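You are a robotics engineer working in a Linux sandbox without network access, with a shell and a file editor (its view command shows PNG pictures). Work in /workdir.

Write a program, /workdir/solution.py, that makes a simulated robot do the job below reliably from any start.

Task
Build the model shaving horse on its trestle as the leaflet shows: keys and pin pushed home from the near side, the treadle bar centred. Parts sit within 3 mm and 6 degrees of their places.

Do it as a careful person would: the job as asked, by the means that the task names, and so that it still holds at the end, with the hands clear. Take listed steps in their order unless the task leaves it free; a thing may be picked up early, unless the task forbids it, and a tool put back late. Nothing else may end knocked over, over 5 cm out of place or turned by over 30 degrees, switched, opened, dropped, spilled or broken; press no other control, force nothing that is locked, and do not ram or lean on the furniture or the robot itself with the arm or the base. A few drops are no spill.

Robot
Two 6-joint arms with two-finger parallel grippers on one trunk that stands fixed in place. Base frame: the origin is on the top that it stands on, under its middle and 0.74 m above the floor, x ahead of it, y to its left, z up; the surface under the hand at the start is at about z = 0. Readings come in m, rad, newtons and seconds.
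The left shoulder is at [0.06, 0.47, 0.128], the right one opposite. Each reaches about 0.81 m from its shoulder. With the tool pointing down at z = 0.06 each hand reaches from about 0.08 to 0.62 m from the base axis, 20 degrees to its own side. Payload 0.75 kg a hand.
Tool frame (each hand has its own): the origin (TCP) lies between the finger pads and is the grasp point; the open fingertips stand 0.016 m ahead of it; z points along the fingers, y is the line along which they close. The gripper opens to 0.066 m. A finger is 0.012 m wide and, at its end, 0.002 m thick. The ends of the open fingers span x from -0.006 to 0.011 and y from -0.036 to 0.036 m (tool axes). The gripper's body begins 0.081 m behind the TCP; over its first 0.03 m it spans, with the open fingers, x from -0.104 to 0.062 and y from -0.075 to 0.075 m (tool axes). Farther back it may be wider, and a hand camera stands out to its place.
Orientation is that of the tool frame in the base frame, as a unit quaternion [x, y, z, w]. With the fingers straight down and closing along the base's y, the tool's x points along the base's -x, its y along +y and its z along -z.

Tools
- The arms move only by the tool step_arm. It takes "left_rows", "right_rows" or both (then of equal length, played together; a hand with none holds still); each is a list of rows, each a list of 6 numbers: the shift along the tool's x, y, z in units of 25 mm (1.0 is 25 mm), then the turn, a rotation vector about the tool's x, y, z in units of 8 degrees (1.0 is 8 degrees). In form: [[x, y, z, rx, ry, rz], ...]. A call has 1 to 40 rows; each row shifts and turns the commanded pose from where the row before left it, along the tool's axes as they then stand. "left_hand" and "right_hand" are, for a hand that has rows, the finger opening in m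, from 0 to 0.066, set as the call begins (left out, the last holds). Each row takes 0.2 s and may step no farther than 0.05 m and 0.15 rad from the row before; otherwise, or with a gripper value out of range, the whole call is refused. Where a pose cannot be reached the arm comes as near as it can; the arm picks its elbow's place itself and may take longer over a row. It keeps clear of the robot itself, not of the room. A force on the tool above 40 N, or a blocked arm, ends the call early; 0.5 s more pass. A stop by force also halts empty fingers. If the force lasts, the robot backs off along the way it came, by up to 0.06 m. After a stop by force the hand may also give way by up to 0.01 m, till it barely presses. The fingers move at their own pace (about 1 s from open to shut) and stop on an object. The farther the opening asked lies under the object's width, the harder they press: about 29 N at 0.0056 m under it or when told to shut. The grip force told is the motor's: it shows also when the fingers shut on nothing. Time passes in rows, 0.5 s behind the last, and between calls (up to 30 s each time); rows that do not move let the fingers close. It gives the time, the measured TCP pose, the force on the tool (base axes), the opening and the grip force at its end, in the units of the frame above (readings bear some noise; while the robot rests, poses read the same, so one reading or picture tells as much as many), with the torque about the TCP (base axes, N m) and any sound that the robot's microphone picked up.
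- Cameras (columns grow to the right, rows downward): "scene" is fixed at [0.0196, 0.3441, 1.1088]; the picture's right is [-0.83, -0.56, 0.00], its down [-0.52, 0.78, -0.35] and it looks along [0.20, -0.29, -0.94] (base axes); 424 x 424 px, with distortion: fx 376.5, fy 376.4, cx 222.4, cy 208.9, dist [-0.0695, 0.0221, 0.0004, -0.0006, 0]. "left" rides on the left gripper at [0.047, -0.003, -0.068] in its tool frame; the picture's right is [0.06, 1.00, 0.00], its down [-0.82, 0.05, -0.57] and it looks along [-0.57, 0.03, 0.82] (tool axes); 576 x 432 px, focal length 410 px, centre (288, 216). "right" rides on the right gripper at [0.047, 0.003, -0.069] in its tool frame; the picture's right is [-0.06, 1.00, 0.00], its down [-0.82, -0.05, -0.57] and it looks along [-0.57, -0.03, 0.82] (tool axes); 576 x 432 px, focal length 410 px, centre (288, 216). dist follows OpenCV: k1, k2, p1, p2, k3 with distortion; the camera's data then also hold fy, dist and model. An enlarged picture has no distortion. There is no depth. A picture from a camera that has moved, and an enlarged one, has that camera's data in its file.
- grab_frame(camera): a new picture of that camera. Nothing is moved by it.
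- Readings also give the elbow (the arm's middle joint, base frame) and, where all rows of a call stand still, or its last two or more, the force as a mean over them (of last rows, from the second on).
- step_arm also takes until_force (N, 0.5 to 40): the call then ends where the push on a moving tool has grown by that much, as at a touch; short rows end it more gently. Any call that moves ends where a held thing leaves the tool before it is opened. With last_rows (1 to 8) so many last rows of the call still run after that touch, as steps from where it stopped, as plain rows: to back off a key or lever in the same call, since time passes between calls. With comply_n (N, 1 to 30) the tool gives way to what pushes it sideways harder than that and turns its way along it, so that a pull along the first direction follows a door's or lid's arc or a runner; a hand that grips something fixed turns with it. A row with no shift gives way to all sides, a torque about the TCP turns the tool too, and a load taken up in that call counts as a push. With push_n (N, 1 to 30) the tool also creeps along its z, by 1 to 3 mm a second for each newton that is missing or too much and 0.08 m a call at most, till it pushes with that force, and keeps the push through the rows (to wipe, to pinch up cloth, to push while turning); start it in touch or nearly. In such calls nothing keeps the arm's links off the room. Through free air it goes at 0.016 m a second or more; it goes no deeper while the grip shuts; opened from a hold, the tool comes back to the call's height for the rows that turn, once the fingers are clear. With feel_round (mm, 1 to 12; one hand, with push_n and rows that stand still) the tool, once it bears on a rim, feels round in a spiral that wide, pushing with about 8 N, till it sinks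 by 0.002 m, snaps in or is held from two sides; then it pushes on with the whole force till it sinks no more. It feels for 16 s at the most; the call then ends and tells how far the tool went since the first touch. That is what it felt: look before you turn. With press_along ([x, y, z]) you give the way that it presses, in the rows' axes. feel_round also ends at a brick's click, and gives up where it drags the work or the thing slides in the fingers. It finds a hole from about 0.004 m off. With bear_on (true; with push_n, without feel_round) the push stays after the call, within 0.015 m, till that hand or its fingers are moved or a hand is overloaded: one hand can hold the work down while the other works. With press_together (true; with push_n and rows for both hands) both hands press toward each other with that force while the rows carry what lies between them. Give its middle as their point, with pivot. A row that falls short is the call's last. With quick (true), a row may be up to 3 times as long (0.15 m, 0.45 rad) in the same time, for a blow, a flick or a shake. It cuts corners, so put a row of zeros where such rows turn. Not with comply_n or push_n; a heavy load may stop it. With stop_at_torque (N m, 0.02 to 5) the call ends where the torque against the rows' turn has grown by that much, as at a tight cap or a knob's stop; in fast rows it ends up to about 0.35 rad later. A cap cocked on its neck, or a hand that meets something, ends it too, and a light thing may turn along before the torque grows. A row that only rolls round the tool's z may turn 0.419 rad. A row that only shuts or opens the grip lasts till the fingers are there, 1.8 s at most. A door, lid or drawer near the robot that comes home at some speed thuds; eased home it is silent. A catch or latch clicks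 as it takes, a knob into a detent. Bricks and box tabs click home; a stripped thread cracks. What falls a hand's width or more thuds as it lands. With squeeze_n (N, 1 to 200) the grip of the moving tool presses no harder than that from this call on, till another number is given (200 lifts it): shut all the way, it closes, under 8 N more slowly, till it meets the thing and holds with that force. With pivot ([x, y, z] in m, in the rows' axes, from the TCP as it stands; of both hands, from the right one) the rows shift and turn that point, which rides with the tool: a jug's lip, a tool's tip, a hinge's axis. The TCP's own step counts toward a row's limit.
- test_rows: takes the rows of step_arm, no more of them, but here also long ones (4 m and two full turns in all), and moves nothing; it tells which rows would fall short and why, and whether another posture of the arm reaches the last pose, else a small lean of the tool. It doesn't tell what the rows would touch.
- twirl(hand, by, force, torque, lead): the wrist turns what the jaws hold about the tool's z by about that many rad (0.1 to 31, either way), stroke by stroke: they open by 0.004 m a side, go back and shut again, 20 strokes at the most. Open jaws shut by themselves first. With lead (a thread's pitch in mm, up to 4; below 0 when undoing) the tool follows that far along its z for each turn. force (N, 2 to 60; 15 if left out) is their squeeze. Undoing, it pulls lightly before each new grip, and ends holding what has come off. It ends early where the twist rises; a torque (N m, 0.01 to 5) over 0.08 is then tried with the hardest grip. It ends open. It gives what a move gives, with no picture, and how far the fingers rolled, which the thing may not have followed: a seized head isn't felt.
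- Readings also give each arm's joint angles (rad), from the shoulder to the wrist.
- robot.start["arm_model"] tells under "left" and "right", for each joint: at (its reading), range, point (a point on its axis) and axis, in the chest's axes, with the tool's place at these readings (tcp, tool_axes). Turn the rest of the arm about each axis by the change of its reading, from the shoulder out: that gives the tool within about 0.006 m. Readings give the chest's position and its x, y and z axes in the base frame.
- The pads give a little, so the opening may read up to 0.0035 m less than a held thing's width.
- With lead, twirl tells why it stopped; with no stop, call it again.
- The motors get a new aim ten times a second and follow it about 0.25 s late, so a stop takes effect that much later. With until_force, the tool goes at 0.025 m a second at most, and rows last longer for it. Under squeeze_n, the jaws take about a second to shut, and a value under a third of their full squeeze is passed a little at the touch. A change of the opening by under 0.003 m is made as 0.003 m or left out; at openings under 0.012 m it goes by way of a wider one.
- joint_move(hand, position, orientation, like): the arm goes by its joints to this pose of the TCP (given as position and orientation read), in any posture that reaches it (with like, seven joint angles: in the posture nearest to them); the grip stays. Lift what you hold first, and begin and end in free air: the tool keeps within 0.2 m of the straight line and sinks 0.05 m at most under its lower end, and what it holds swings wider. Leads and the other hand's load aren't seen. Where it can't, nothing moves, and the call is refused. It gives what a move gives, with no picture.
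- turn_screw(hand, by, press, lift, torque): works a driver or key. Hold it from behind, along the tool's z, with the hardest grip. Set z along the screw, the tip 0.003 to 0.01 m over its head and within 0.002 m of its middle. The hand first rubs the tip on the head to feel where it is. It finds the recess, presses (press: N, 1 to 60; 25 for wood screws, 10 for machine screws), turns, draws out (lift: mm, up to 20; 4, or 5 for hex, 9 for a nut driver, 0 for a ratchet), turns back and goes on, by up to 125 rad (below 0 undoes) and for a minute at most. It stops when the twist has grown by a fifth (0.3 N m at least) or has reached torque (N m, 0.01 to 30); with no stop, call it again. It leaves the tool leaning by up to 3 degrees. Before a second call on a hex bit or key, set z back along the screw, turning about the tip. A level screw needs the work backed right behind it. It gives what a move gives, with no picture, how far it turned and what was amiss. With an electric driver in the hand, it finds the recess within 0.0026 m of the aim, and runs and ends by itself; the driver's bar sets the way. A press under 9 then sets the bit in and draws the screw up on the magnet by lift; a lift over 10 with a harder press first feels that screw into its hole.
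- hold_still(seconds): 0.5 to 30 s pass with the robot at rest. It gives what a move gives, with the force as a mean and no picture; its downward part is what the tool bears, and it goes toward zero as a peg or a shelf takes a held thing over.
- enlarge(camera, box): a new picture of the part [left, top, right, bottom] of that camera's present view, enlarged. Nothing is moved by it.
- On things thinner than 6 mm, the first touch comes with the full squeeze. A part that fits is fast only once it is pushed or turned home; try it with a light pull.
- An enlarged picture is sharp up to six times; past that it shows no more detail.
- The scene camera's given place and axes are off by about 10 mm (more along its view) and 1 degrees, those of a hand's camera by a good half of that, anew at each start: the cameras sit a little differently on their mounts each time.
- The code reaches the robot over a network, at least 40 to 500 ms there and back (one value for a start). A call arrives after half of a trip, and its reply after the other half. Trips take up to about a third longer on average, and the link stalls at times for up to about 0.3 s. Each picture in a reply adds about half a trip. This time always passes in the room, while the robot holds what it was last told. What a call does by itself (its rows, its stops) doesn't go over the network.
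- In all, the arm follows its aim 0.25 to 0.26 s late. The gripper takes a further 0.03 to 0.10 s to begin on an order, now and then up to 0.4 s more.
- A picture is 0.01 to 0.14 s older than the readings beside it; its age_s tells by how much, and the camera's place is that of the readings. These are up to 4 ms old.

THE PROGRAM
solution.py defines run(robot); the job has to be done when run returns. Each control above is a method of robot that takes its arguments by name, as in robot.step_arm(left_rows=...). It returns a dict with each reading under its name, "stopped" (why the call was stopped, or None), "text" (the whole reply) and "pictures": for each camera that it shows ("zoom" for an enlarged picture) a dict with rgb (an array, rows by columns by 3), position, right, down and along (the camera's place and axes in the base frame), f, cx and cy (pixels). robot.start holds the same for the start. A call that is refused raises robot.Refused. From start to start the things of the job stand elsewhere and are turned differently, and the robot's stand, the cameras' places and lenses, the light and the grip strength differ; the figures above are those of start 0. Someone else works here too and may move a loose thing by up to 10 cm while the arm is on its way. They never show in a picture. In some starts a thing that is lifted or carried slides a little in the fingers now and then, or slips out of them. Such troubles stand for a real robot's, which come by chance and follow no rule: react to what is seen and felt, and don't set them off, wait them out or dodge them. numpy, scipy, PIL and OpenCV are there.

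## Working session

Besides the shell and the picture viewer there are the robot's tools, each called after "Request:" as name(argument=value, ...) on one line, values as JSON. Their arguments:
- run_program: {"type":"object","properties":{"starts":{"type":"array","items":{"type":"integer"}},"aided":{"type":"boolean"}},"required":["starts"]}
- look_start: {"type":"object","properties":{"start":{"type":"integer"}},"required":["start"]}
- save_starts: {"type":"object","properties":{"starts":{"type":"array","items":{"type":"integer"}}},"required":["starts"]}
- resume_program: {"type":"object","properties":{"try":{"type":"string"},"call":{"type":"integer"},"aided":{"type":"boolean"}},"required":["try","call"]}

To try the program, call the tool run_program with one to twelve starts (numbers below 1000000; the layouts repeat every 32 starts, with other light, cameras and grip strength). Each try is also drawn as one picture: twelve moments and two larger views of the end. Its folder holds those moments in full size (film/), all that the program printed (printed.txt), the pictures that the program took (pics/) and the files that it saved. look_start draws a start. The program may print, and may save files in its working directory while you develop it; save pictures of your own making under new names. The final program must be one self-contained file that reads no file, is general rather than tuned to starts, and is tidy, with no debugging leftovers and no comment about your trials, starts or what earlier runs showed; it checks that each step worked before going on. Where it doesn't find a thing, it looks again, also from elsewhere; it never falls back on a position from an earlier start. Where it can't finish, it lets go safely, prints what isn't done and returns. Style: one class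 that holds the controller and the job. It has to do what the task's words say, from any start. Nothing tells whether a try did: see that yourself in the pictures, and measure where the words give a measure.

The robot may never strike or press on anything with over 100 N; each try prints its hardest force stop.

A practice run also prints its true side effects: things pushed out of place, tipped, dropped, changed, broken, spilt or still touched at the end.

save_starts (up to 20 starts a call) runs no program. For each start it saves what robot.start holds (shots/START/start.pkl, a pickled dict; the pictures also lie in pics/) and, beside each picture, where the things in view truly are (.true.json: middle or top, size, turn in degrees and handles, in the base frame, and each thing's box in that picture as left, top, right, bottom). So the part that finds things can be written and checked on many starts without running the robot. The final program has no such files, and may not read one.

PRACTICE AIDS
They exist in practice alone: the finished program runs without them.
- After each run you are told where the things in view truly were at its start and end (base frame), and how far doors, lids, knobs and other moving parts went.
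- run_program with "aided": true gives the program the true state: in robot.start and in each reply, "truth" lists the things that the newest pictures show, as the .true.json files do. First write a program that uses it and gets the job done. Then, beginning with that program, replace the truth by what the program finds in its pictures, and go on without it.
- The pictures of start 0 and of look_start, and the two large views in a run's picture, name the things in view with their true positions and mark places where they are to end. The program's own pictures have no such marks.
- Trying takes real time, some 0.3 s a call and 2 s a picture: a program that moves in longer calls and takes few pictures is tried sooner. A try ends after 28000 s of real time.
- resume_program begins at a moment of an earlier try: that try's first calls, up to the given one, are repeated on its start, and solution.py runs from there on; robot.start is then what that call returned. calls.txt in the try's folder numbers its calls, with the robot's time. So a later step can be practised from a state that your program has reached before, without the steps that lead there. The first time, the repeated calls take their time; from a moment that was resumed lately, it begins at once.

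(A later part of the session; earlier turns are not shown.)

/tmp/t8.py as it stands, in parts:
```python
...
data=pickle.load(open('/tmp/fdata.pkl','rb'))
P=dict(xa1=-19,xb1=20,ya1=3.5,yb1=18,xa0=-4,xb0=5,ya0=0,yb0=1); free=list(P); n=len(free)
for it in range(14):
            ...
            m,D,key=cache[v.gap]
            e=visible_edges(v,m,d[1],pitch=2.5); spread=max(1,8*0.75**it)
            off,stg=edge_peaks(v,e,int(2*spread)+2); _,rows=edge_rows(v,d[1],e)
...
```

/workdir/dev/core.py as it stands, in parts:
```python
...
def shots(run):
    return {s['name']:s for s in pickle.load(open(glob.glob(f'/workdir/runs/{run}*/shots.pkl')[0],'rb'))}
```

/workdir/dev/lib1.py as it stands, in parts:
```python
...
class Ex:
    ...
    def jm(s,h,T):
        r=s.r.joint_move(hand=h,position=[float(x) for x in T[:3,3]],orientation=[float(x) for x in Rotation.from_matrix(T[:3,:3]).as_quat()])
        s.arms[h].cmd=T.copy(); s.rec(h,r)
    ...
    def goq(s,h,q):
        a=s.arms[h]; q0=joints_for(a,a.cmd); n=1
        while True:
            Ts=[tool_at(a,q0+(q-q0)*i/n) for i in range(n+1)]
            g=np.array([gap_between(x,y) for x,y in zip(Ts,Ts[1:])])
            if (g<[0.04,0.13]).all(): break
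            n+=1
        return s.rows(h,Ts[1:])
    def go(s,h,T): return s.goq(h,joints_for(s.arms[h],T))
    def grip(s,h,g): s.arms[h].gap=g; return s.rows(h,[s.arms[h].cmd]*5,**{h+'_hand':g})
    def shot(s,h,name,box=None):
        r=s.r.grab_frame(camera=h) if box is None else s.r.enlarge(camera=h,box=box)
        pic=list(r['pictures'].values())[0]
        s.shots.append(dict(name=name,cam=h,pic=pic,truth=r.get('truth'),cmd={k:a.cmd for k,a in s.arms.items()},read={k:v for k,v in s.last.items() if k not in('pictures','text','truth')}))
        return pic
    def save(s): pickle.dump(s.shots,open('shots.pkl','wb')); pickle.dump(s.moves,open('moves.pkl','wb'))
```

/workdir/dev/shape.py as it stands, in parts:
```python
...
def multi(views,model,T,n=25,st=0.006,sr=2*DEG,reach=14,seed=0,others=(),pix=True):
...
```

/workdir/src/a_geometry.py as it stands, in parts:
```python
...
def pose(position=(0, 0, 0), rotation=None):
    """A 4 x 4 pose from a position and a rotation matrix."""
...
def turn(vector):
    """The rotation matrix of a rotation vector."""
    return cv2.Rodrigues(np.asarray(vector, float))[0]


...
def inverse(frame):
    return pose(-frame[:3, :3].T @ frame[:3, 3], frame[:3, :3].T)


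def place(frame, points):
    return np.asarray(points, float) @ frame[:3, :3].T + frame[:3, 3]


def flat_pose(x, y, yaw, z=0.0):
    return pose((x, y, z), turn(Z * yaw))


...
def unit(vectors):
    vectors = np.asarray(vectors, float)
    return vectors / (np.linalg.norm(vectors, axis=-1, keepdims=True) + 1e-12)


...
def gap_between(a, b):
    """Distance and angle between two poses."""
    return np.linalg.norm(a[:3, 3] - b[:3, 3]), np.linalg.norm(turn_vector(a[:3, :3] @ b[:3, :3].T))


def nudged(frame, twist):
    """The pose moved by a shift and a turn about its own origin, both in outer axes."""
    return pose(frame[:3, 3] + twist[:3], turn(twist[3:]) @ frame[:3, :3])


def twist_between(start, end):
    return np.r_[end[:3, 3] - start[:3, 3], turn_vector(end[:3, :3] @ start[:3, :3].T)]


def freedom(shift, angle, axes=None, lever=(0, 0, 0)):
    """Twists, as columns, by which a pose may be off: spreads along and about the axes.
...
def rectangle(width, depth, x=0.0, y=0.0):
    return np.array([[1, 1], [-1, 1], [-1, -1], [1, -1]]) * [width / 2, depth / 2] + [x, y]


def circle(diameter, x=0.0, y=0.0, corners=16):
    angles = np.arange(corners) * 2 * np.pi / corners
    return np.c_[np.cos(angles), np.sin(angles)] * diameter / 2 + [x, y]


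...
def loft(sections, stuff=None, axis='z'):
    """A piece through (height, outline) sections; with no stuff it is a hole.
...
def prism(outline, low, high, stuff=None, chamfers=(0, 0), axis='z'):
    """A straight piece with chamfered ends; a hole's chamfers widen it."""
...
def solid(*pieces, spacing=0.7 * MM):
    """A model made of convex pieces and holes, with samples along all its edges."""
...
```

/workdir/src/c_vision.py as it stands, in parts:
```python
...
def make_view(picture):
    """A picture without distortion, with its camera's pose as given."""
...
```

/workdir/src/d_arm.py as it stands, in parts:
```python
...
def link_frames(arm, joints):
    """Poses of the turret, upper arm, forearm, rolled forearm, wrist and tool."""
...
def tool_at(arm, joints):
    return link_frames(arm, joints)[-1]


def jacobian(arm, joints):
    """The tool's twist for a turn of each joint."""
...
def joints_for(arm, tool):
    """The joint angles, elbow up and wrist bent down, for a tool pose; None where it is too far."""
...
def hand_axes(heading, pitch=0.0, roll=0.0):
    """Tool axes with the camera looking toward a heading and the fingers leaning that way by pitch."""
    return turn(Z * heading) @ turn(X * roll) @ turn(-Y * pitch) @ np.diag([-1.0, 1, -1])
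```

View /tmp/m.png

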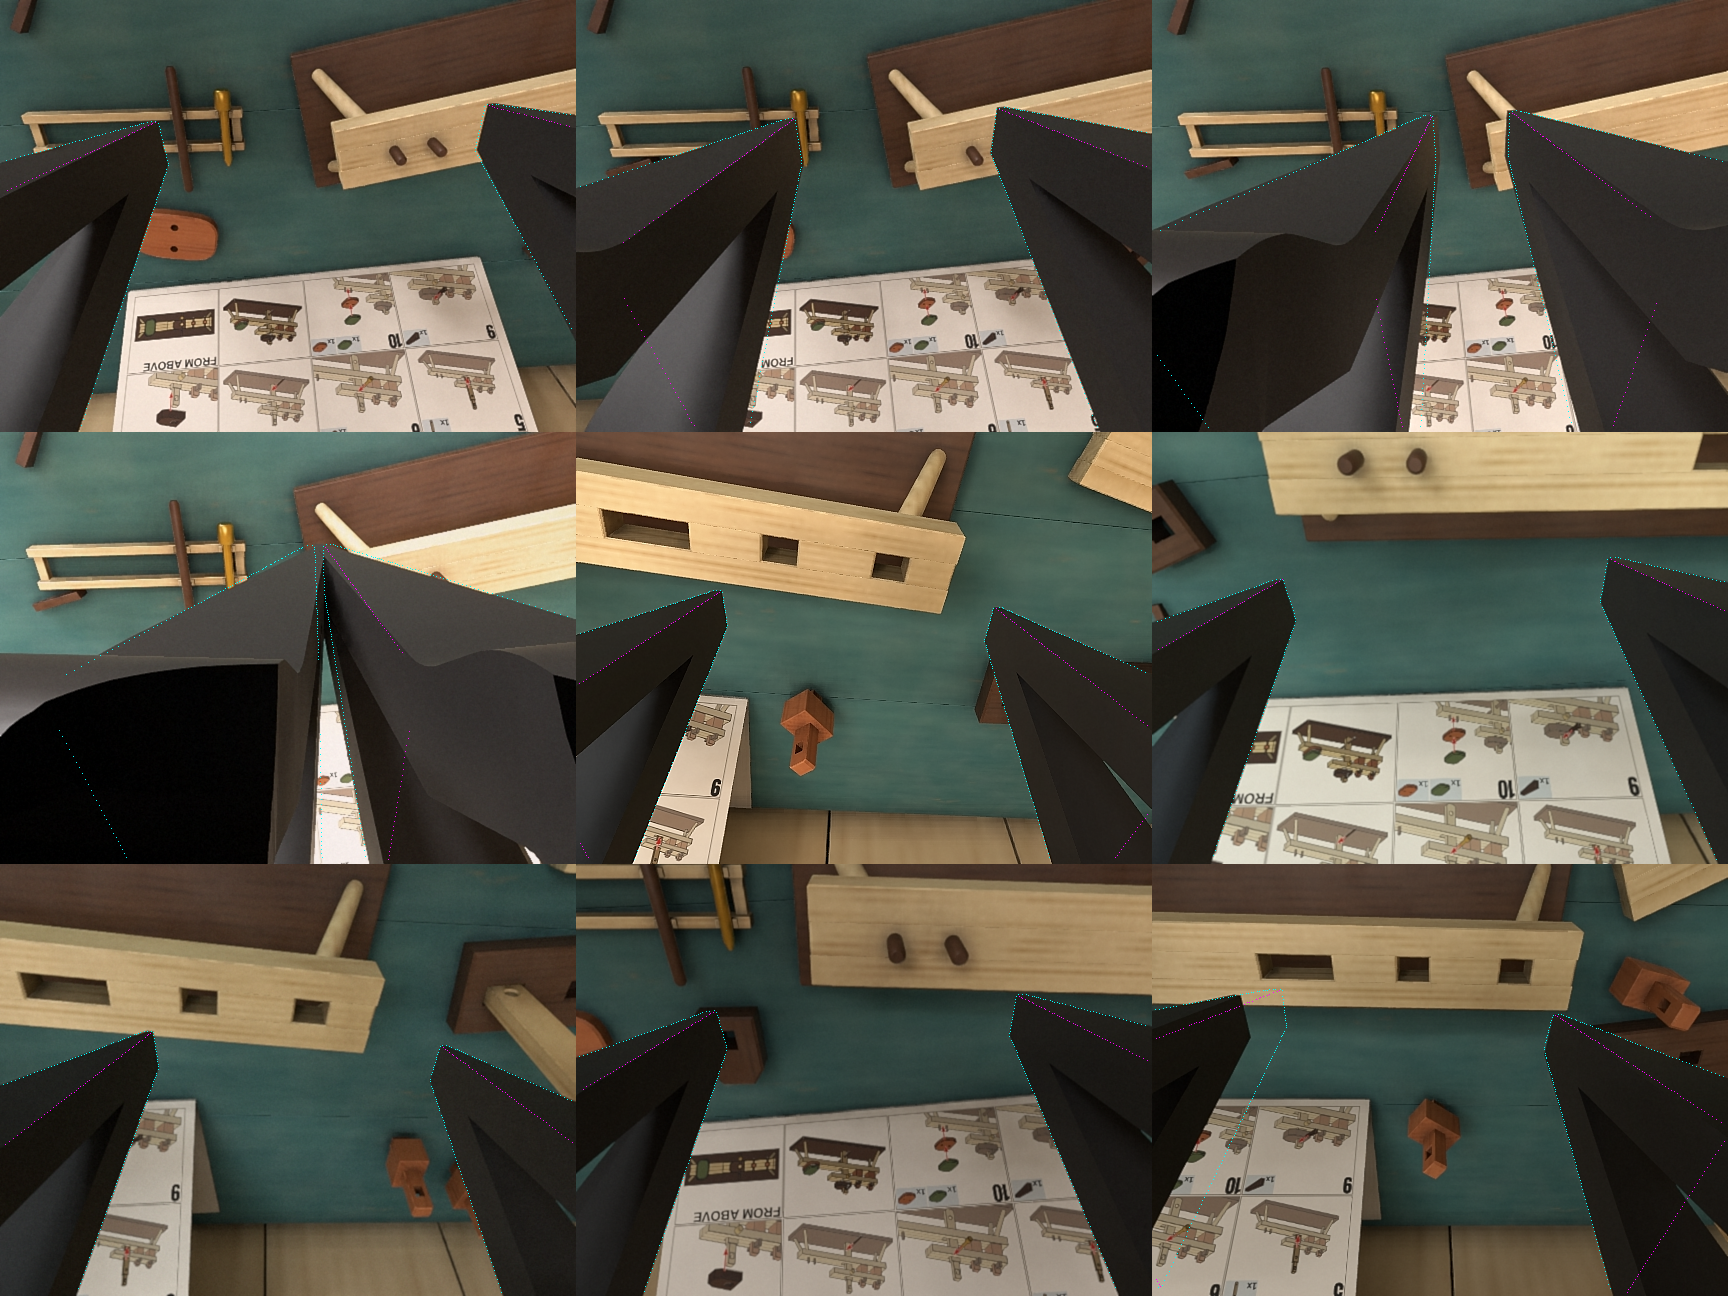

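```bash
cd /workdir; sed -i 's/P=dict(xa1=-19,xb1=20,ya1=3.5,yb1=18,xa0=-4,xb0=5,ya0=0,yb0=1); free=list(P)/P=dict(xa1=-17.4,xb1=21.6,ya1=2.5,yb1=21.5,xa0=-2.75,xb0=7.4,ya0=0,yb0=1.9); free=[k for k in P if k!="ya0"]/; s/8\*0.75\*\*it/4*0.75**it/' /tmp/t8.py; python3 /tmp/t8.py
cat > solution.py <<'E'
import sys; sys.path.insert(0,'/workdir/dev')
from lib1 import *
def run(robot):
    e=Ex(robot); rng=np.random.default_rng(int(robot.start['right_position'][0]*1e4))
    tr=[t for t in robot.start['truth'] if 'trestle' in t['name']][0]
    T=flat_pose(tr['centre'][0],tr['centre'][1],tr['yaw']*DEG)
    park={'left':pose([0.25,0.33,0.33],hand_axes(-30*DEG)),'right':pose([0.25,-0.33,0.33],hand_axes(30*DEG))}
    for h in HANDS: e.jm(h,park[h])
    cam=pose([0.047,0,-0.0685],turn(Y*-35*DEG))
    lim=np.array([[-3,3],[-0.55,1.1],[0.3,2.7],[-1.6,1.6],[0.4,2.1],[-2.9,2.9]])
    for h in HANDS:
        a=e.arms[h]
        for g in (0.04,0.02,0.066):
            e.grip(h,g); e.shot(h,f'{h}_f{g}')
        k=0
        while k<40:
            tgt=place(T,[rng.uniform(-.17,.17),0,0.09])
            R=hand_axes(rng.uniform(-np.pi,np.pi),rng.uniform(-40,45)*DEG,rng.normal()*15*DEG)
            d=R@unit(cam[:3,2]+[0.2,0,0.14])
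            if d[2]>-0.4: continue
            p=tgt-d*rng.uniform(0.2,0.36)-R@cam[:3,3]
            F=pose(p,R); q=joints_for(a,F)
            if q is None or (q<lim[:,0]).any() or (q>lim[:,1]).any(): continue
            q0=joints_for(a,a.cmd); ok=True
            for s in np.linspace(0.1,1,10):
                G=tool_at(a,q0+(q-q0)*s)
                pts=place(G,np.array([[0,0,.016],[-.11,0,-.11],[.065,0,-.08],[0,.08,-.08],[0,-.08,-.08],[0,0,-.2]]))
                if (pts[:,2]<0.175).any() or ((pts[:,1]>0.12)&(pts[:,0]>0.27)&(pts[:,2]<0.25)).any() or ((pts[:,0]>0.48)&(pts[:,2]<0.32)).any() or (pts[:,0]<0.1).any() or (pts[:,1]*a.side>0.13).any(): ok=False
            if not ok: continue
            e.goq(h,q); e.shot(h,f'{h}{k}'); k+=1
        e.go(h,park[h])
    e.save()
E
```

```text
66.0
40.0
14.1
0.0
{'xa1': -16.88, 'xb1': 23.71, 'ya1': 3.06, 'yb1': 22.58, 'xa0': -0.68, 'xb0': 9.29, 'ya0': 0.0, 'yb0': 1.37}
[-0.9518  0.3385  3.2908 -0.0667 -0.0412  0.125 ] [ 0.6621  0.6413  2.5177 -0.1055  0.0636 -0.2455] [4.3976 3.5651 5.4174 0.4339 0.4108 0.5599] [ 0.5933  0.719   1.4023 -0.1268  0.0312 -0.0536] [10.5341  8.5362 15.1302  0.9754  0.9791  1.8045] [ 7.0703  7.41   -5.4171 -0.3149 -0.1905  0.5797]
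```

Request:
run_program(starts=[9,3,12], aided=true)

```text
start 9: the program ran to its end; ended at 317 s after 178 calls; force stops 9, the hardest at 45 N; side effects: none; picture: runs/009_start9/film.png
truly, at the start (base frame, m): model trestle middle [0.327, 0.025, 0.064], turned -81.0 degrees; cherry riser middle [0.629, 0.429, 0.045], turned -128.0 degrees; cherry riser middle [0.539, 0.449, 0.045], turned -151.0 degrees; slotted bridge middle [0.312, 0.423, 0.01], turned -94.0 degrees; maple lever middle [0.454, 0.3, 0.105], turned -81.0 degrees; walnut horse head middle [0.513, 0.114, 0.011], turned 147.0 degrees; brass pivot pin middle [0.358, -0.251, 0.016], turned -92.0 degrees; walnut treadle bar middle [0.359, -0.294, 0.016], turned -92.0 degrees; tapered walnut key middle [0.216, -0.321, 0.005], turned -149.0 degrees; tapered walnut key middle [0.389, -0.426, 0.005], turned -164.0 degrees; tapered walnut key middle [0.243, -0.397, 0.005], turned 56.0 degrees; cherry seat board middle [0.477, -0.322, 0.007], turned 168.0 degrees; green leather seat pad middle [0.153, 0.305, 0.008], turned 5.0 degrees; pin rest middle [0.358, -0.336, 0.007], turned -92.0 degrees; slotted block middle [0.445, 0.359, 0.012], turned -81.0 degrees; leaflet middle [0.641, -0.179, 0.133], turned -87.0 degrees
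truly, at the end (base frame, m): model trestle middle [0.335, 0.034, 0.064], turned -82.0 degrees; cherry riser middle [0.629, 0.429, 0.045], turned -128.0 degrees; cherry riser middle [0.539, 0.449, 0.045], turned -151.0 degrees; slotted bridge middle [0.312, 0.423, 0.01], turned -94.0 degrees; maple lever middle [0.454, 0.3, 0.105], turned -81.0 degrees; walnut horse head middle [0.513, 0.114, 0.011], turned 147.0 degrees; brass pivot pin middle [0.358, -0.251, 0.016], turned -92.0 degrees; walnut treadle bar middle [0.359, -0.294, 0.016], turned -92.0 degrees; tapered walnut key middle [0.216, -0.321, 0.005], turned -149.0 degrees; tapered walnut key middle [0.389, -0.426, 0.005], turned -164.0 degrees; tapered walnut key middle [0.243, -0.397, 0.005], turned 56.0 degrees; cherry seat board middle [0.477, -0.322, 0.007], turned 168.0 degrees; green leather seat pad middle [0.153, 0.305, 0.008], turned 5.0 degrees; pin rest middle [0.358, -0.336, 0.007], turned -92.0 degrees; leaflet middle [0.641, -0.179, 0.133], turned -87.0 degrees; slotted block middle [0.445, 0.359, 0.012], turned -81.0 degrees
truly, parts that move: tan card box inner wall turns from 90 (shut) to 0 (open) degrees: -0 at the start, -0 to -0 on the way, -0 at the end

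start 3: the program ran to its end; ended at 362 s after 176 calls; force stops 0; side effects: none; picture: runs/009_start3/film.png
truly, at the start (base frame, m): model trestle middle [0.342, 0.025, 0.064], turned -84.0 degrees; cherry riser middle [0.474, 0.131, 0.045], turned 76.0 degrees; cherry riser middle [0.615, 0.489, 0.045], turned -120.0 degrees; slotted bridge middle [0.362, 0.381, 0.01], turned -96.0 degrees; walnut horse head middle [0.466, -0.236, 0.011], turned 19.0 degrees; brass pivot pin middle [0.346, -0.236, 0.016], turned -91.0 degrees; walnut treadle bar middle [0.348, -0.278, 0.016], turned -91.0 degrees; tapered walnut key middle [0.347, -0.32, 0.017], turned -91.0 degrees; tapered walnut key middle [0.187, -0.346, 0.005], turned 54.0 degrees; tapered walnut key middle [0.455, -0.497, 0.005], turned 89.0 degrees; cherry seat board middle [0.454, -0.371, 0.007], turned -137.0 degrees; green leather seat pad middle [0.232, 0.323, 0.008], turned -16.0 degrees; pin rest middle [0.347, -0.32, 0.007], turned -91.0 degrees; leaflet middle [0.637, -0.144, 0.133], turned -91.0 degrees; slotted block middle [0.447, 0.37, 0.012], turned -90.0 degrees
truly, at the end (base frame, m): model trestle middle [0.342, 0.025, 0.064], turned -84.0 degrees; cherry riser middle [0.474, 0.131, 0.045], turned 76.0 degrees; cherry riser middle [0.615, 0.489, 0.045], turned -120.0 degrees; slotted bridge middle [0.362, 0.381, 0.01], turned -96.0 degrees; maple lever middle [0.447, 0.31, 0.105], turned -90.0 degrees; walnut horse head middle [0.466, -0.236, 0.011], turned 19.0 degrees; brass pivot pin middle [0.346, -0.236, 0.016], turned -91.0 degrees; walnut treadle bar middle [0.348, -0.278, 0.016], turned -91.0 degrees; tapered walnut key middle [0.347, -0.32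, 0.017], turned -91.0 degrees; tapered walnut key middle [0.187, -0.346, 0.005], turned 54.0 degrees; cherry seat board middle [0.454, -0.371, 0.007], turned -137.0 degrees; green leather seat pad middle [0.232, 0.323, 0.008], turned -16.0 degrees; pin rest middle [0.347, -0.32, 0.007], turned -91.0 degrees; tan card box inner wall middle [0.127, -0.612, 0.002], turned to -0.0 degrees (shut 90.0, open 0.0); slotted block middle [0.447, 0.37, 0.012], turned -90.0 degrees; tan card box wall top middle [0.127, -0.639, 0.002], turned to -0.0 degrees (shut 90.0, open 0.0)
truly, parts that move: tan card box inner wall turns from 90 (shut) to 0 (open) degrees: -0 at the start, -0 to -0 on the way, -0 at the end; tan card box wall top turns from 90 (shut) to 0 (open) degrees: -0 at the start, -0 to -0 on the way, -0 at the end

start 12: the program ran to its end; ended at 365 s after 178 calls; force stops 3, the hardest at 40 N; side effects: none; picture: runs/009_start12/film.png
truly, at the start (base frame, m): model trestle middle [0.361, 0.032, 0.064], turned -90.0 degrees; cherry riser middle [0.479, 0.159, 0.045], turned 62.0 degrees; cherry riser middle [0.655, 0.317, 0.045], turned 99.0 degrees; slotted bridge middle [0.314, 0.373, 0.01], turned -91.0 degrees; maple lever middle [0.429, 0.308, 0.105], turned -105.0 degrees; walnut horse head middle [0.212, -0.092, 0.011], turned 89.0 degrees; brass pivot pin middle [0.349, -0.217, 0.016], turned -86.0 degrees; walnut treadle bar middle [0.355, -0.258, 0.016], turned -86.0 degrees; tapered walnut key middle [0.274, -0.321, 0.005], turned 116.0 degrees; tapered walnut key middle [0.361, -0.342, 0.017], turned -86.0 degrees; tapered walnut key middle [0.135, -0.358, 0.005], turned 70.0 degrees; cherry seat board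 middle [0.484, -0.434, 0.007], turned 2.0 degrees; green leather seat pad middle [0.14, 0.289, 0.008], turned 134.0 degrees; slotted block middle [0.445, 0.366, 0.012], turned -105.0 degrees; pin rest middle [0.358, -0.3, 0.007], turned -86.0 degrees; leaflet middle [0.616, -0.116, 0.133], turned -89.0 degrees
truly, at the end (base frame, m): model trestle middle [0.455, 0.12, 0.073], turned -79.0 degrees; cherry riser middle [0.564, 0.187, 0.015], turned 9.0 degrees; cherry riser middle [0.655, 0.317, 0.045], turned 99.0 degrees; slotted bridge middle [0.314, 0.373, 0.01], turned -91.0 degrees; maple lever middle [0.45, 0.373, 0.105], turned -89.0 degrees; walnut horse head middle [0.212, -0.092, 0.011], turned 89.0 degrees; brass pivot pin middle [0.349, -0.217, 0.016], turned -86.0 degrees; walnut treadle bar middle [0.355, -0.258, 0.016], turned -86.0 degrees; tapered walnut key middle [0.274, -0.321, 0.005], turned 116.0 degrees; tapered walnut key middle [0.361, -0.342, 0.017], turned -86.0 degrees; tapered walnut key middle [0.135, -0.358, 0.005], turned 70.0 degrees; cherry seat board middle [0.484, -0.434, 0.007], turned 2.0 degrees; green leather seat pad middle [0.14, 0.289, 0.008], turned 134.0 degrees; slotted block middle [0.45, 0.423, 0.012], turned -89.0 degrees; leaflet middle [0.654, -0.105, 0.133], turned -90.0 degrees; pin rest middle [0.358, -0.3, 0.007], turned -86.0 degrees
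truly, parts that move: tan card box inner wall turns from 90 (shut) to 0 (open) degrees: -0 at the start, -0 to -0 on the way, -0 at the end
```

```bash
cd /workdir; ls runs; cat runs/009*/log.txt runs/01*/log.txt; ls -la --time-style=full-iso runs/009*/ runs/01*/ | grep -E "solution|shots"
```

```text
003_start1
004_start9
005_start9
006_start9
007_start9
008_start9
009_start12
009_start3
009_start9
STOP stopped in row 8 (left hand): the arm was blocked (upper arm on something outside); the commanded pose is now the measured one
STOP stopped in row 18 (right hand): the force on the tool passed its limit at 40 N (the readings are from after the stop); the commanded pose is now the measured one
STOP stopped in row 13 (right hand): the force on the tool passed its limit at 40 N (the readings are from after the stop); the commanded pose is now the measured one
STOP stopped in row 11 (right hand): the arm was blocked (hand on something outside); the commanded pose is now the measured one
STOP stopped in row 5 (right hand): the force on the tool passed its limit at 40 N (the readings are from after the stop); the commanded pose is now the measured one
STOP stopped in row 2 (left hand): the force on the tool passed its limit at 40 N (the readings are from after the stop); the commanded pose is now the measured one
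STOP stopped in row 9 (left hand): the force on the tool passed its limit at 40 N (the readings are from after the stop); the commanded pose is now the measured one
STOP stopped in row 4 (left hand): the arm was blocked; the commanded pose is now the measured one
STOP stopped in row 12 (right hand): the force on the tool passed its limit at 40 N (the readings are from after the stop); the commanded pose is now the measured one
STOP stopped in row 4 (right hand): the force on the tool passed its limit at 40 N (the readings are from after the stop); the commanded pose is now the measured one
STOP stopped in row 5 (right hand): the force on the tool passed its limit at 40 N (the readings are from after the stop); the commanded pose is now the measured one
STOP stopped in row 4 (right hand): the force on the tool passed its limit at 40 N (the readings are from after the stop); the commanded pose is now the measured one
STOP stopped in row 5 (right hand): the force on the tool passed its limit at 40 N (the readings are from after the stop); the commanded pose is now the measured one
STOP stopped in row 3 (right hand): the force on the tool passed its limit at 40 N (the readings are from after the stop); the commanded pose is now the measured one
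STOP stopped in row 13 (right hand): the force on the tool passed its limit at 45 N (the readings are from after the stop); the commanded pose is now the measured one
-rw-r--r--  1 agent agent 64549931 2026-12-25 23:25:14.209697840 +0000 shots.pkl
-rw-r--r--  1 agent agent     1712 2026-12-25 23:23:05.563828373 +0000 solution.py
-rw-r--r--  1 agent agent 64543584 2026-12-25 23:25:09.601697724 +0000 shots.pkl
-rw-r--r--  1 agent agent     1712 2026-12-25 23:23:05.826847440 +0000 solution.py
-rw-r--r--  1 agent agent 64543763 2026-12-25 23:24:58.069697432 +0000 shots.pkl
-rw-r--r--  1 agent agent     1712 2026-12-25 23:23:05.977448427 +0000 solution.pycat: 'runs/01*/log.txt': No such file or directory
ls: cannot access 'runs/01*/': No such file or directory
```

```bash
cd /workdir
cat > src/b_models.py <<'E'


# ---------------------------------------------------------------- the kit

def superellipse(width, depth, corners=24):
    angles = np.arange(corners) * 2 * np.pi / corners
    rim = np.c_[np.cos(angles), np.sin(angles)].round(9)
    return np.sign(rim) * np.abs(rim) ** 0.6 * [width / 2, depth / 2]


def fingers(gap):
    """Both fingers at an opening, in the tool frame, with the middle of their ends on its z."""
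    half = gap / MM / 2
    return solid(*[loft([(-45, rectangle(40.6, 19.5, -0.9, side * (half + 12.8))),
                         (16, rectangle(10, 1.4, 0, side * (half + 0.7)))], 'finger') for side in (-1, 1)])


TRESTLE = solid(
    prism(rectangle(410, 130), 0, 16, 'walnut'),
    prism(rectangle(375.4, 48.2, -2.6), 85, 106.3, 'maple'),
    *[prism(rectangle(length, 14.4, x), 85, 106.3) for x, length in ((-155, 18.5), (-95, 18.5), (-27.8, 41.4))],
    *[prism(circle(7.9, x), 106.3, 128, 'walnut', (0, 1.4)) for x in (116, 144)],
    *[loft([(16, circle(11.2, a * 184.8, b * 44.8)), (85, circle(13.8, a * 161.2, b * 17.8))], 'maple')
      for a in (-1, 1) for b in (-1, 1)], spacing=1.0 * MM)
E
cat > /tmp/t9.py <<'E'
import sys; sys.path.insert(0,'/workdir/dev')
from shape import *
NOM={'left':pose([0.0435,-0.003,-0.0705],Rotation.from_matrix(np.array([[0.0608,0.998,0],[-0.817,0.05,-0.574],[-0.5738,0.035,0.818]]).T).as_matrix()),
     'right':pose([0.0435,0.003,-0.0705],Rotation.from_matrix(np.array([[-0.0608,0.998,0],[-0.817,-0.05,-0.574],[-0.5738,-0.035,0.818]]).T).as_matrix())}
out={}
for run in sys.argv[1:]:
  S=shots(run)
  for h in HANDS:
    vs=[make_view(S[f'{h}_f{g}']['pic']) for g in(0.04,0.02,0.066)]; ms=[fingers(S[f'{h}_f{g}']['read'][h+'_finger_gap']) for g in(0.04,0.02,0.066)]
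    for v in vs: v.frame=NOM[h].copy()
    B=freedom(0.005,0.6*DEG,lever=-NOM[h][:3,3]); rng=np.random.default_rng(0); best=None
    for i in range(20):
        r=fit(vs[:1],[(ms[0],nudged(np.eye(4),B@(rng.normal(size=6)*[1,1,1,0,0,0])),B)],reach=20)
        rs=[fit([v],[(m,r.frames[0],B)],reach=4) for v,m in zip(vs,ms)]
        sc=sum(x.shares[0] for x in rs)
        if best is None or sc>best[0]: best=(sc,rs)
    for x in best[1]: print(run,h,x.shares,twist_between(np.eye(4),x.frames[0])*np.r_[[1000]*3,[1/DEG]*3])
    FT=best[1][2].frames[0]; mount=inverse(FT)@NOM[h]; rec=[]
    for k in range(40):
        s=S[f'{h}{k}']; v=make_view(s['pic']); tr=[t for t in s['truth'] if 'trestle' in t['name']]
        if not tr or tr[0]['tilt']: continue
        T=flat_pose(*tr[0]['centre'][:2],tr[0]['yaw']*DEG)
        v.blockers=[(ms[2],v.frame@inverse(mount))]
        F,sh=multi([v],TRESTLE,T,n=30,reach=20)
        rec.append(Record(k=k,share=sh,cam=T@inverse(F)@v.frame,given=v.frame,read=s['read'],T=T,mount=mount))
    print(np.round([r.share for r in rec],2))
    out[run,h]=rec
pickle.dump(out,open(f'/tmp/cal_{sys.argv[1]}.pkl','wb'))
E
export OMP_NUM_THREADS=1 OPENBLAS_NUM_THREADS=1; (python3 /tmp/t9.py 009_start3 > /tmp/o1 &  python3 /tmp/t9.py 009_start9 009_start12 > /tmp/o2; wait); cat /tmp/o1 /tmp/o2
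```

```text
009_start3 left [0.6092] [ 0.915  -0.1327 -1.8289 -0.7002  0.0899 -0.6354]
009_start3 left [0.5322] [ 1.2388 -0.033  -2.3698 -0.2976 -0.428  -0.2039]
009_start3 left [0.8726] [ 0.5702 -0.0009 -1.2663 -0.3795 -0.0172 -0.4569]
[0.9  0.89 0.91 0.87 0.86 0.95 0.91 0.9  0.83 0.89 0.92 0.92 0.93 0.92 0.94 0.94 0.89 0.9  0.9  0.96 0.92 0.89 0.92 0.88 0.88 0.84 0.89 0.93 0.93 0.88 0.92 0.91 0.91 0.94 0.87 0.91 0.93 0.9  0.86
 0.93]
009_start3 right [0.6855] [ 3.8209 -2.6415 -9.1616  0.5344  0.8676  0.0175]
009_start3 right [0.655] [  4.6809  -2.4977 -11.1414   0.2869   0.1687  -0.0102]
009_start3 right [0.9281] [ 3.6111 -2.8089 -8.9298  0.0425  1.0735 -0.2331]
[0.93 0.92 0.95 0.9  0.93 0.91 0.9  0.91 0.94 0.89 0.94 0.84 0.87 0.92 0.9  0.87 0.92 0.92 0.91 0.87 0.92 0.9  0.9  0.95 0.88 0.87 0.92 0.91 0.9  0.89 0.9  0.95 0.91 0.88 0.99 0.96 0.88 0.89 0.96
 0.91]
009_start9 left [0.5744] [ 1.4196  3.4048 -2.3815  0.0427 -0.2694 -0.1597]
009_start9 left [0.4984] [ 1.4459  3.4153 -1.8075 -0.5357 -0.0343 -0.1335]
009_start9 left [0.8475] [ 0.7033  3.4771 -0.505  -0.5247  0.2852 -0.3567]
[0.88 0.85 0.85 0.89 0.89 0.81 0.83 0.85 0.88 0.87 0.89 0.86 0.87 0.87 0.9  0.9  0.91 0.91 0.84 0.85 0.84 0.9  0.88 0.9  0.83 0.83 0.83 0.84 0.83 0.85 0.   0.91 0.   0.   0.   0.   0.   0.   0.
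 0.  ]
009_start9 right [0.7291] [ 7.9596  7.5276 -7.7256  0.0676  0.1328  0.5625]
009_start9 right [0.5862] [ 8.0753  7.3937 -7.6874 -0.4013  0.0882  0.4987]
009_start9 right [0.8886] [ 7.8015  7.1108 -7.478  -0.868   0.3941  0.041 ]
[0.83 0.82 0.83 0.87 0.85 0.81 0.81 0.92 0.9  0.84 0.84 0.84 0.8  0.84 0.78 0.87 0.83 0.82 0.82 0.82 0.93 0.84 0.82 0.79 0.89 0.88 0.53 0.52 0.83 0.8  0.57 0.53 0.63 0.63 0.6  0.61 0.69 0.71 0.58
 0.66]
009_start12 left [0.5823] [-2.6851 -1.8112  1.7128 -0.2777 -0.3696  0.5028]
009_start12 left [0.4882] [-2.3983 -1.6936  1.4403  0.1765 -0.7746  1.0613]
009_start12 left [0.8231] [-3.1882 -1.6944  2.692   0.0591 -0.4823  0.7518]
[0.91 0.92 0.87 0.9  0.91 0.9  0.84 0.86 0.83 0.88 0.88 0.91 0.84 0.87 0.87 0.9  0.93 0.88 0.85 0.91 0.92 0.88 0.88 0.89 0.96 0.88 0.87 0.89 0.89 0.89 0.86 0.84 0.9  0.89 0.9  0.   0.88 0.82 0.84
 0.83]
009_start12 right [0.4598] [-3.705  -0.9727  2.9252 -1.184   0.4973  1.1663]
009_start12 right [0.4121] [-3.9602 -0.2576  3.7854 -1.6864  0.3408  0.7651]
009_start12 right [0.5259] [-2.765  -1.3204  0.5163 -0.8429  1.0446  1.2453]
[0.91 0.9  0.83 0.92 0.92 0.86 0.9  0.88 0.93 0.93 0.87 0.9  0.89 0.92 0.91 0.88 0.87 0.88 0.9  0.88 0.91 0.89 0.89 0.86 0.9  0.85 0.87 0.85 0.83 0.81 0.89 0.87 0.79 0.87 0.87 0.83 0.89 0.78]
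```

```bash
cd /workdir; cat > /tmp/t10.py <<'E'
import sys; sys.path.insert(0,'/workdir/dev')
from shape import *
out={}
for f in glob.glob('/tmp/cal_*.pkl'): out.update(pickle.load(open(f,'rb')))
arms={h:Record(side=-1 if h=='left' else 1,shoulder=np.array([0.06,0.47 if h=='left' else -0.47,0.128])) for h in HANDS}
def grav(a,q):
    F=link_frames(a,q)
    ms=[(1,0.8,F[1],[0.02,0,0.21]),(2,0.32,F[2],[0.1,0,0]),(3,0.41,F[3],[0.25,0,0]),(4,0.12,F[4],[0.04,0,0.01]),(5,0.75,F[5],[-0.012,0,-0.10])]
    axes=np.array([f[:3,k] for f,k in zip(F,(2,1,1,0,1,2))]); axes[[0,3,5]]*=a.side
    return np.array([sum(axes[j]@np.cross(place(fr,c)-F[j][:3,3],[0,0,-9.81*m]) for l,m,fr,c in ms if l>=j) for j in range(6)])
if __name__=='__main__':
  import itertools
  ims=[]
  for (run,h),rec in out.items():
    a=arms[h]; rec=[r for r in rec if r.share>0.75 and gap_between(r.T,rec[0].T)[0]<0.0005]
    if len(rec)<15: continue
    Q=[];E=[];Js=[];G=[];Ts=[]
    for r in rec:
        q=np.array(r.read[h+'_joint angles'])[JOINT_SLOTS]; T=tool_at(a,q); T[:3,3]=r.read[h+'_position']; q=joints_for(a,T)
        true=r.cam@inverse(r.mount); E.append(twist_between(T,true)); Q.append(q); Js.append(jacobian(a,q)); G.append(grav(a,q)); Ts.append(T)
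    E=np.array(E);Q=np.array(Q);G=np.array(G); sc=np.r_[[1000]*3,[1/DEG]*3]
    print(run,h,len(rec),'raw mean',(E*sc).mean(0).round(1),'sd',(E*sc).std(0).round(1))
    def design(i,use):
        T=Ts[i];J=Js[i];c=[]
        c.append(freedom(0.004,1*DEG,T[:3,:3])); c.append(freedom(0.002,[0.1*DEG,0.1*DEG,0.5*DEG],lever=T[:3,3]-rec[0].T[:3,3]))
        c.append(J*0.03)
        if 'g' in use: c.append(J*G[i]*np.array([0,.01,.01,.1,.05,.2]))
        if 's' in use: c.append(J*np.tanh(G[i]/0.02)*0.02)
        if 'l' in use: c.append(J*(Q[i]-Q.mean(0))*0.02)
        if 'h' in use: c.append(J*np.sin(Q[i])*0.02); c.append(J*np.cos(Q[i])*0.02)
        if 'd' in use: c.append(J*np.sign(Q[i]-Q[i-1])*0.02)
        return np.concatenate(c,1)
    W=1/np.r_[[0.001]*3,[0.25*DEG]*3]
    for use in('','g','gs','gd','gsd','gsl','gsh','gshd'):
        A=np.concatenate([design(i,use)*W[:,None] for i in range(len(E))]); b=(E*W).ravel()
        x=np.linalg.solve(A.T@A+np.eye(A.shape[1]),A.T@b); res=((b-A@x).reshape(-1,6)/W)
        print('  ',use,(res*sc).std(0).round(2))
        if use=='gsd': print('      off',(x[12:18]*30).round(1),'g',(x[18:24]*np.array([0,.01,.01,.1,.05,.2])*1000).round(1),'s',(x[24:30]*20).round(1),'d',(x[30:36]*20).round(1),'mount',(x[:6]*[4,4,4,1,1,1]).round(1))
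E
python3 /tmp/t10.py
```

```text
Traceback (most recent call last):
  File "/tmp/t10.py", line 20, in <module>
    true=r.cam@inverse(r.mount); E.append(twist_between(T,true)); Q.append(q); Js.append(jacobian(a,q)); G.append(grav(a,q)); Ts.append(T)
                                                                                         ~~~~~~~~^^^^^
  File "solution_all", line 387, in jacobian
  File "solution_all", line 369, in link_frames
TypeError: 'NoneType' object is not subscriptable
```

```bash
cd /workdir; sed -i "s/T\[:3,3\]=r.read\[h+'_position'\]; q=joints_for(a,T)/T[:3,3]=r.read[h+'_position']/" /tmp/t10.py; python3 /tmp/t10.py
```

```text
009_start9 left 29 raw mean [ 0.5  1.2  1.8  1.4  0.  -3.7] sd [2.1 2.4 2.  0.8 1.1 0.5]
    [0.47 0.85 0.78 0.24 0.18 0.18]
   g [0.48 0.81 0.71 0.23 0.17 0.18]
   gs [0.48 0.83 0.72 0.23 0.17 0.16]
   gd [0.46 0.83 0.67 0.22 0.16 0.16]
   gsd [0.45 0.85 0.67 0.22 0.16 0.15]
      off [  2.1   1.7 -21.4  -8.1   8.4 -51.1] g [  0.   -0.3   7.1   3.3   1.9 -70. ] s [ 0.   0.8 -9.5  0.9 -0.1  3.4] d [-0.  -0.6  0.1  0.9  0.7  0.9] mount [ 3.  -0.1  0.5 -0.2  0.3  1. ]
   gsl [0.48 0.79 0.7  0.22 0.17 0.13]
   gsh [0.49 0.78 0.69 0.22 0.17 0.13]
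   gshd [0.48 0.79 0.65 0.21 0.16 0.13]
009_start12 left 39 raw mean [ 1.3  2.3  1.9  1.1 -0.2  0.4] sd [2.7 2.5 2.1 0.6 0.6 0.5]
    [1.3  0.83 1.34 0.32 0.54 0.19]
   g [1.33 0.83 1.35 0.31 0.52 0.18]
   gs [1.33 0.83 1.35 0.31 0.52 0.18]
   gd [1.3  0.83 1.34 0.3  0.5  0.16]
   gsd [1.3  0.83 1.34 0.29 0.5  0.16]
      off [  5.5   3.  -11.3 -20.2  13.7  10.5] g [  0.   -0.1   1.4  10.5  11.2 159.6] s [ 0.   1.4 -5.  -0.9  0.3 -4.1] d [1.  0.8 1.1 1.4 0.4 3.1] mount [ 3.2 -0.4  2.1  0.   0.1 -0.2]
   gsl [1.21 0.81 1.27 0.3  0.51 0.16]
   gsh [1.14 0.81 1.24 0.3  0.51 0.15]
   gshd [1.13 0.85 1.22 0.28 0.48 0.15]
009_start12 right 28 raw mean [ 2.8  1.8 -6.2  0.5  1.8 -3.1] sd [3.  3.3 1.4 1.  1.2 0.5]
    [0.68 0.54 0.77 0.21 0.23 0.24]
   g [0.67 0.54 0.77 0.21 0.22 0.22]
   gs [0.67 0.54 0.76 0.22 0.21 0.2 ]
   gd [0.67 0.53 0.77 0.19 0.22 0.2 ]
   gsd [0.66 0.53 0.76 0.19 0.21 0.17]
      off [-0.7  2.9 -0.6  2.2  7.2 46.7] g [   0.     0.    -0.8    0.9    1.4 -205.3] s [ 0.   1.3 -0.3  0.2  0.2  8.9] d [0.  0.  0.7 0.5 0.5 1.9] mount [-1.1 -2.9  8.7 -0.4  1.1  0.9]
   gsl [0.67 0.52 0.76 0.22 0.21 0.18]
   gsh [0.66 0.5  0.72 0.22 0.2  0.17]
   gshd [0.67 0.5  0.72 0.19 0.2  0.14]
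009_start3 left 40 raw mean [ 2.6  6.7  1.7  0.1  2.3 -1.3] sd [2.9 2.8 2.4 0.8 0.6 0.6]
    [0.71 0.97 0.8  0.28 0.23 0.24]
   g [0.73 0.93 0.74 0.27 0.22 0.22]
   gs [0.74 0.94 0.74 0.27 0.21 0.21]
   gd [0.72 0.95 0.74 0.26 0.22 0.19]
   gsd [0.73 0.96 0.75 0.26 0.21 0.18]
      off [-20.4  -5.   -6.4  37.   17.9 -22. ] g [  0.    0.    4.2  11.8   0.2 147. ] s [ 0.  -2.2 -2.8 -0.4 -0.3 -3.3] d [0.1 0.  0.5 1.1 0.4 2. ] mount [ 3.4 -0.2  0.7 -0.   0.4  0.4]
   gsl [0.69 0.97 0.76 0.26 0.21 0.19]
   gsh [0.69 0.97 0.76 0.26 0.21 0.18]
   gshd [0.69 1.   0.76 0.25 0.21 0.16]
009_start3 right 40 raw mean [-0.7  1.2  2.1 -0.2  0.1 -0.6] sd [2.5 2.2 1.7 0.7 0.6 0.2]
    [0.74 0.72 1.47 0.26 0.32 0.19]
   g [0.81 0.71 1.44 0.22 0.3  0.15]
   gs [0.82 0.73 1.44 0.22 0.3  0.15]
   gd [0.78 0.69 1.4  0.22 0.31 0.14]
   gsd [0.78 0.71 1.4  0.22 0.31 0.14]
      off [  5.6   1.4   5.3 -12.1  -2.9  11. ] g [ 0.  -0.3 -2.2  7.6 18.8 39.9] s [ 0.   0.6  2.4  0.8 -1.7  1.1] d [-0.   0.3  1.1  0.5  0.8  0.5] mount [3.  0.4 1.8 0.3 0.7 0.2]
   gsl [0.78 0.71 1.38 0.21 0.3  0.15]
   gsh [0.77 0.71 1.35 0.22 0.29 0.12]
   gshd [0.75 0.7  1.34 0.22 0.3  0.12]
```

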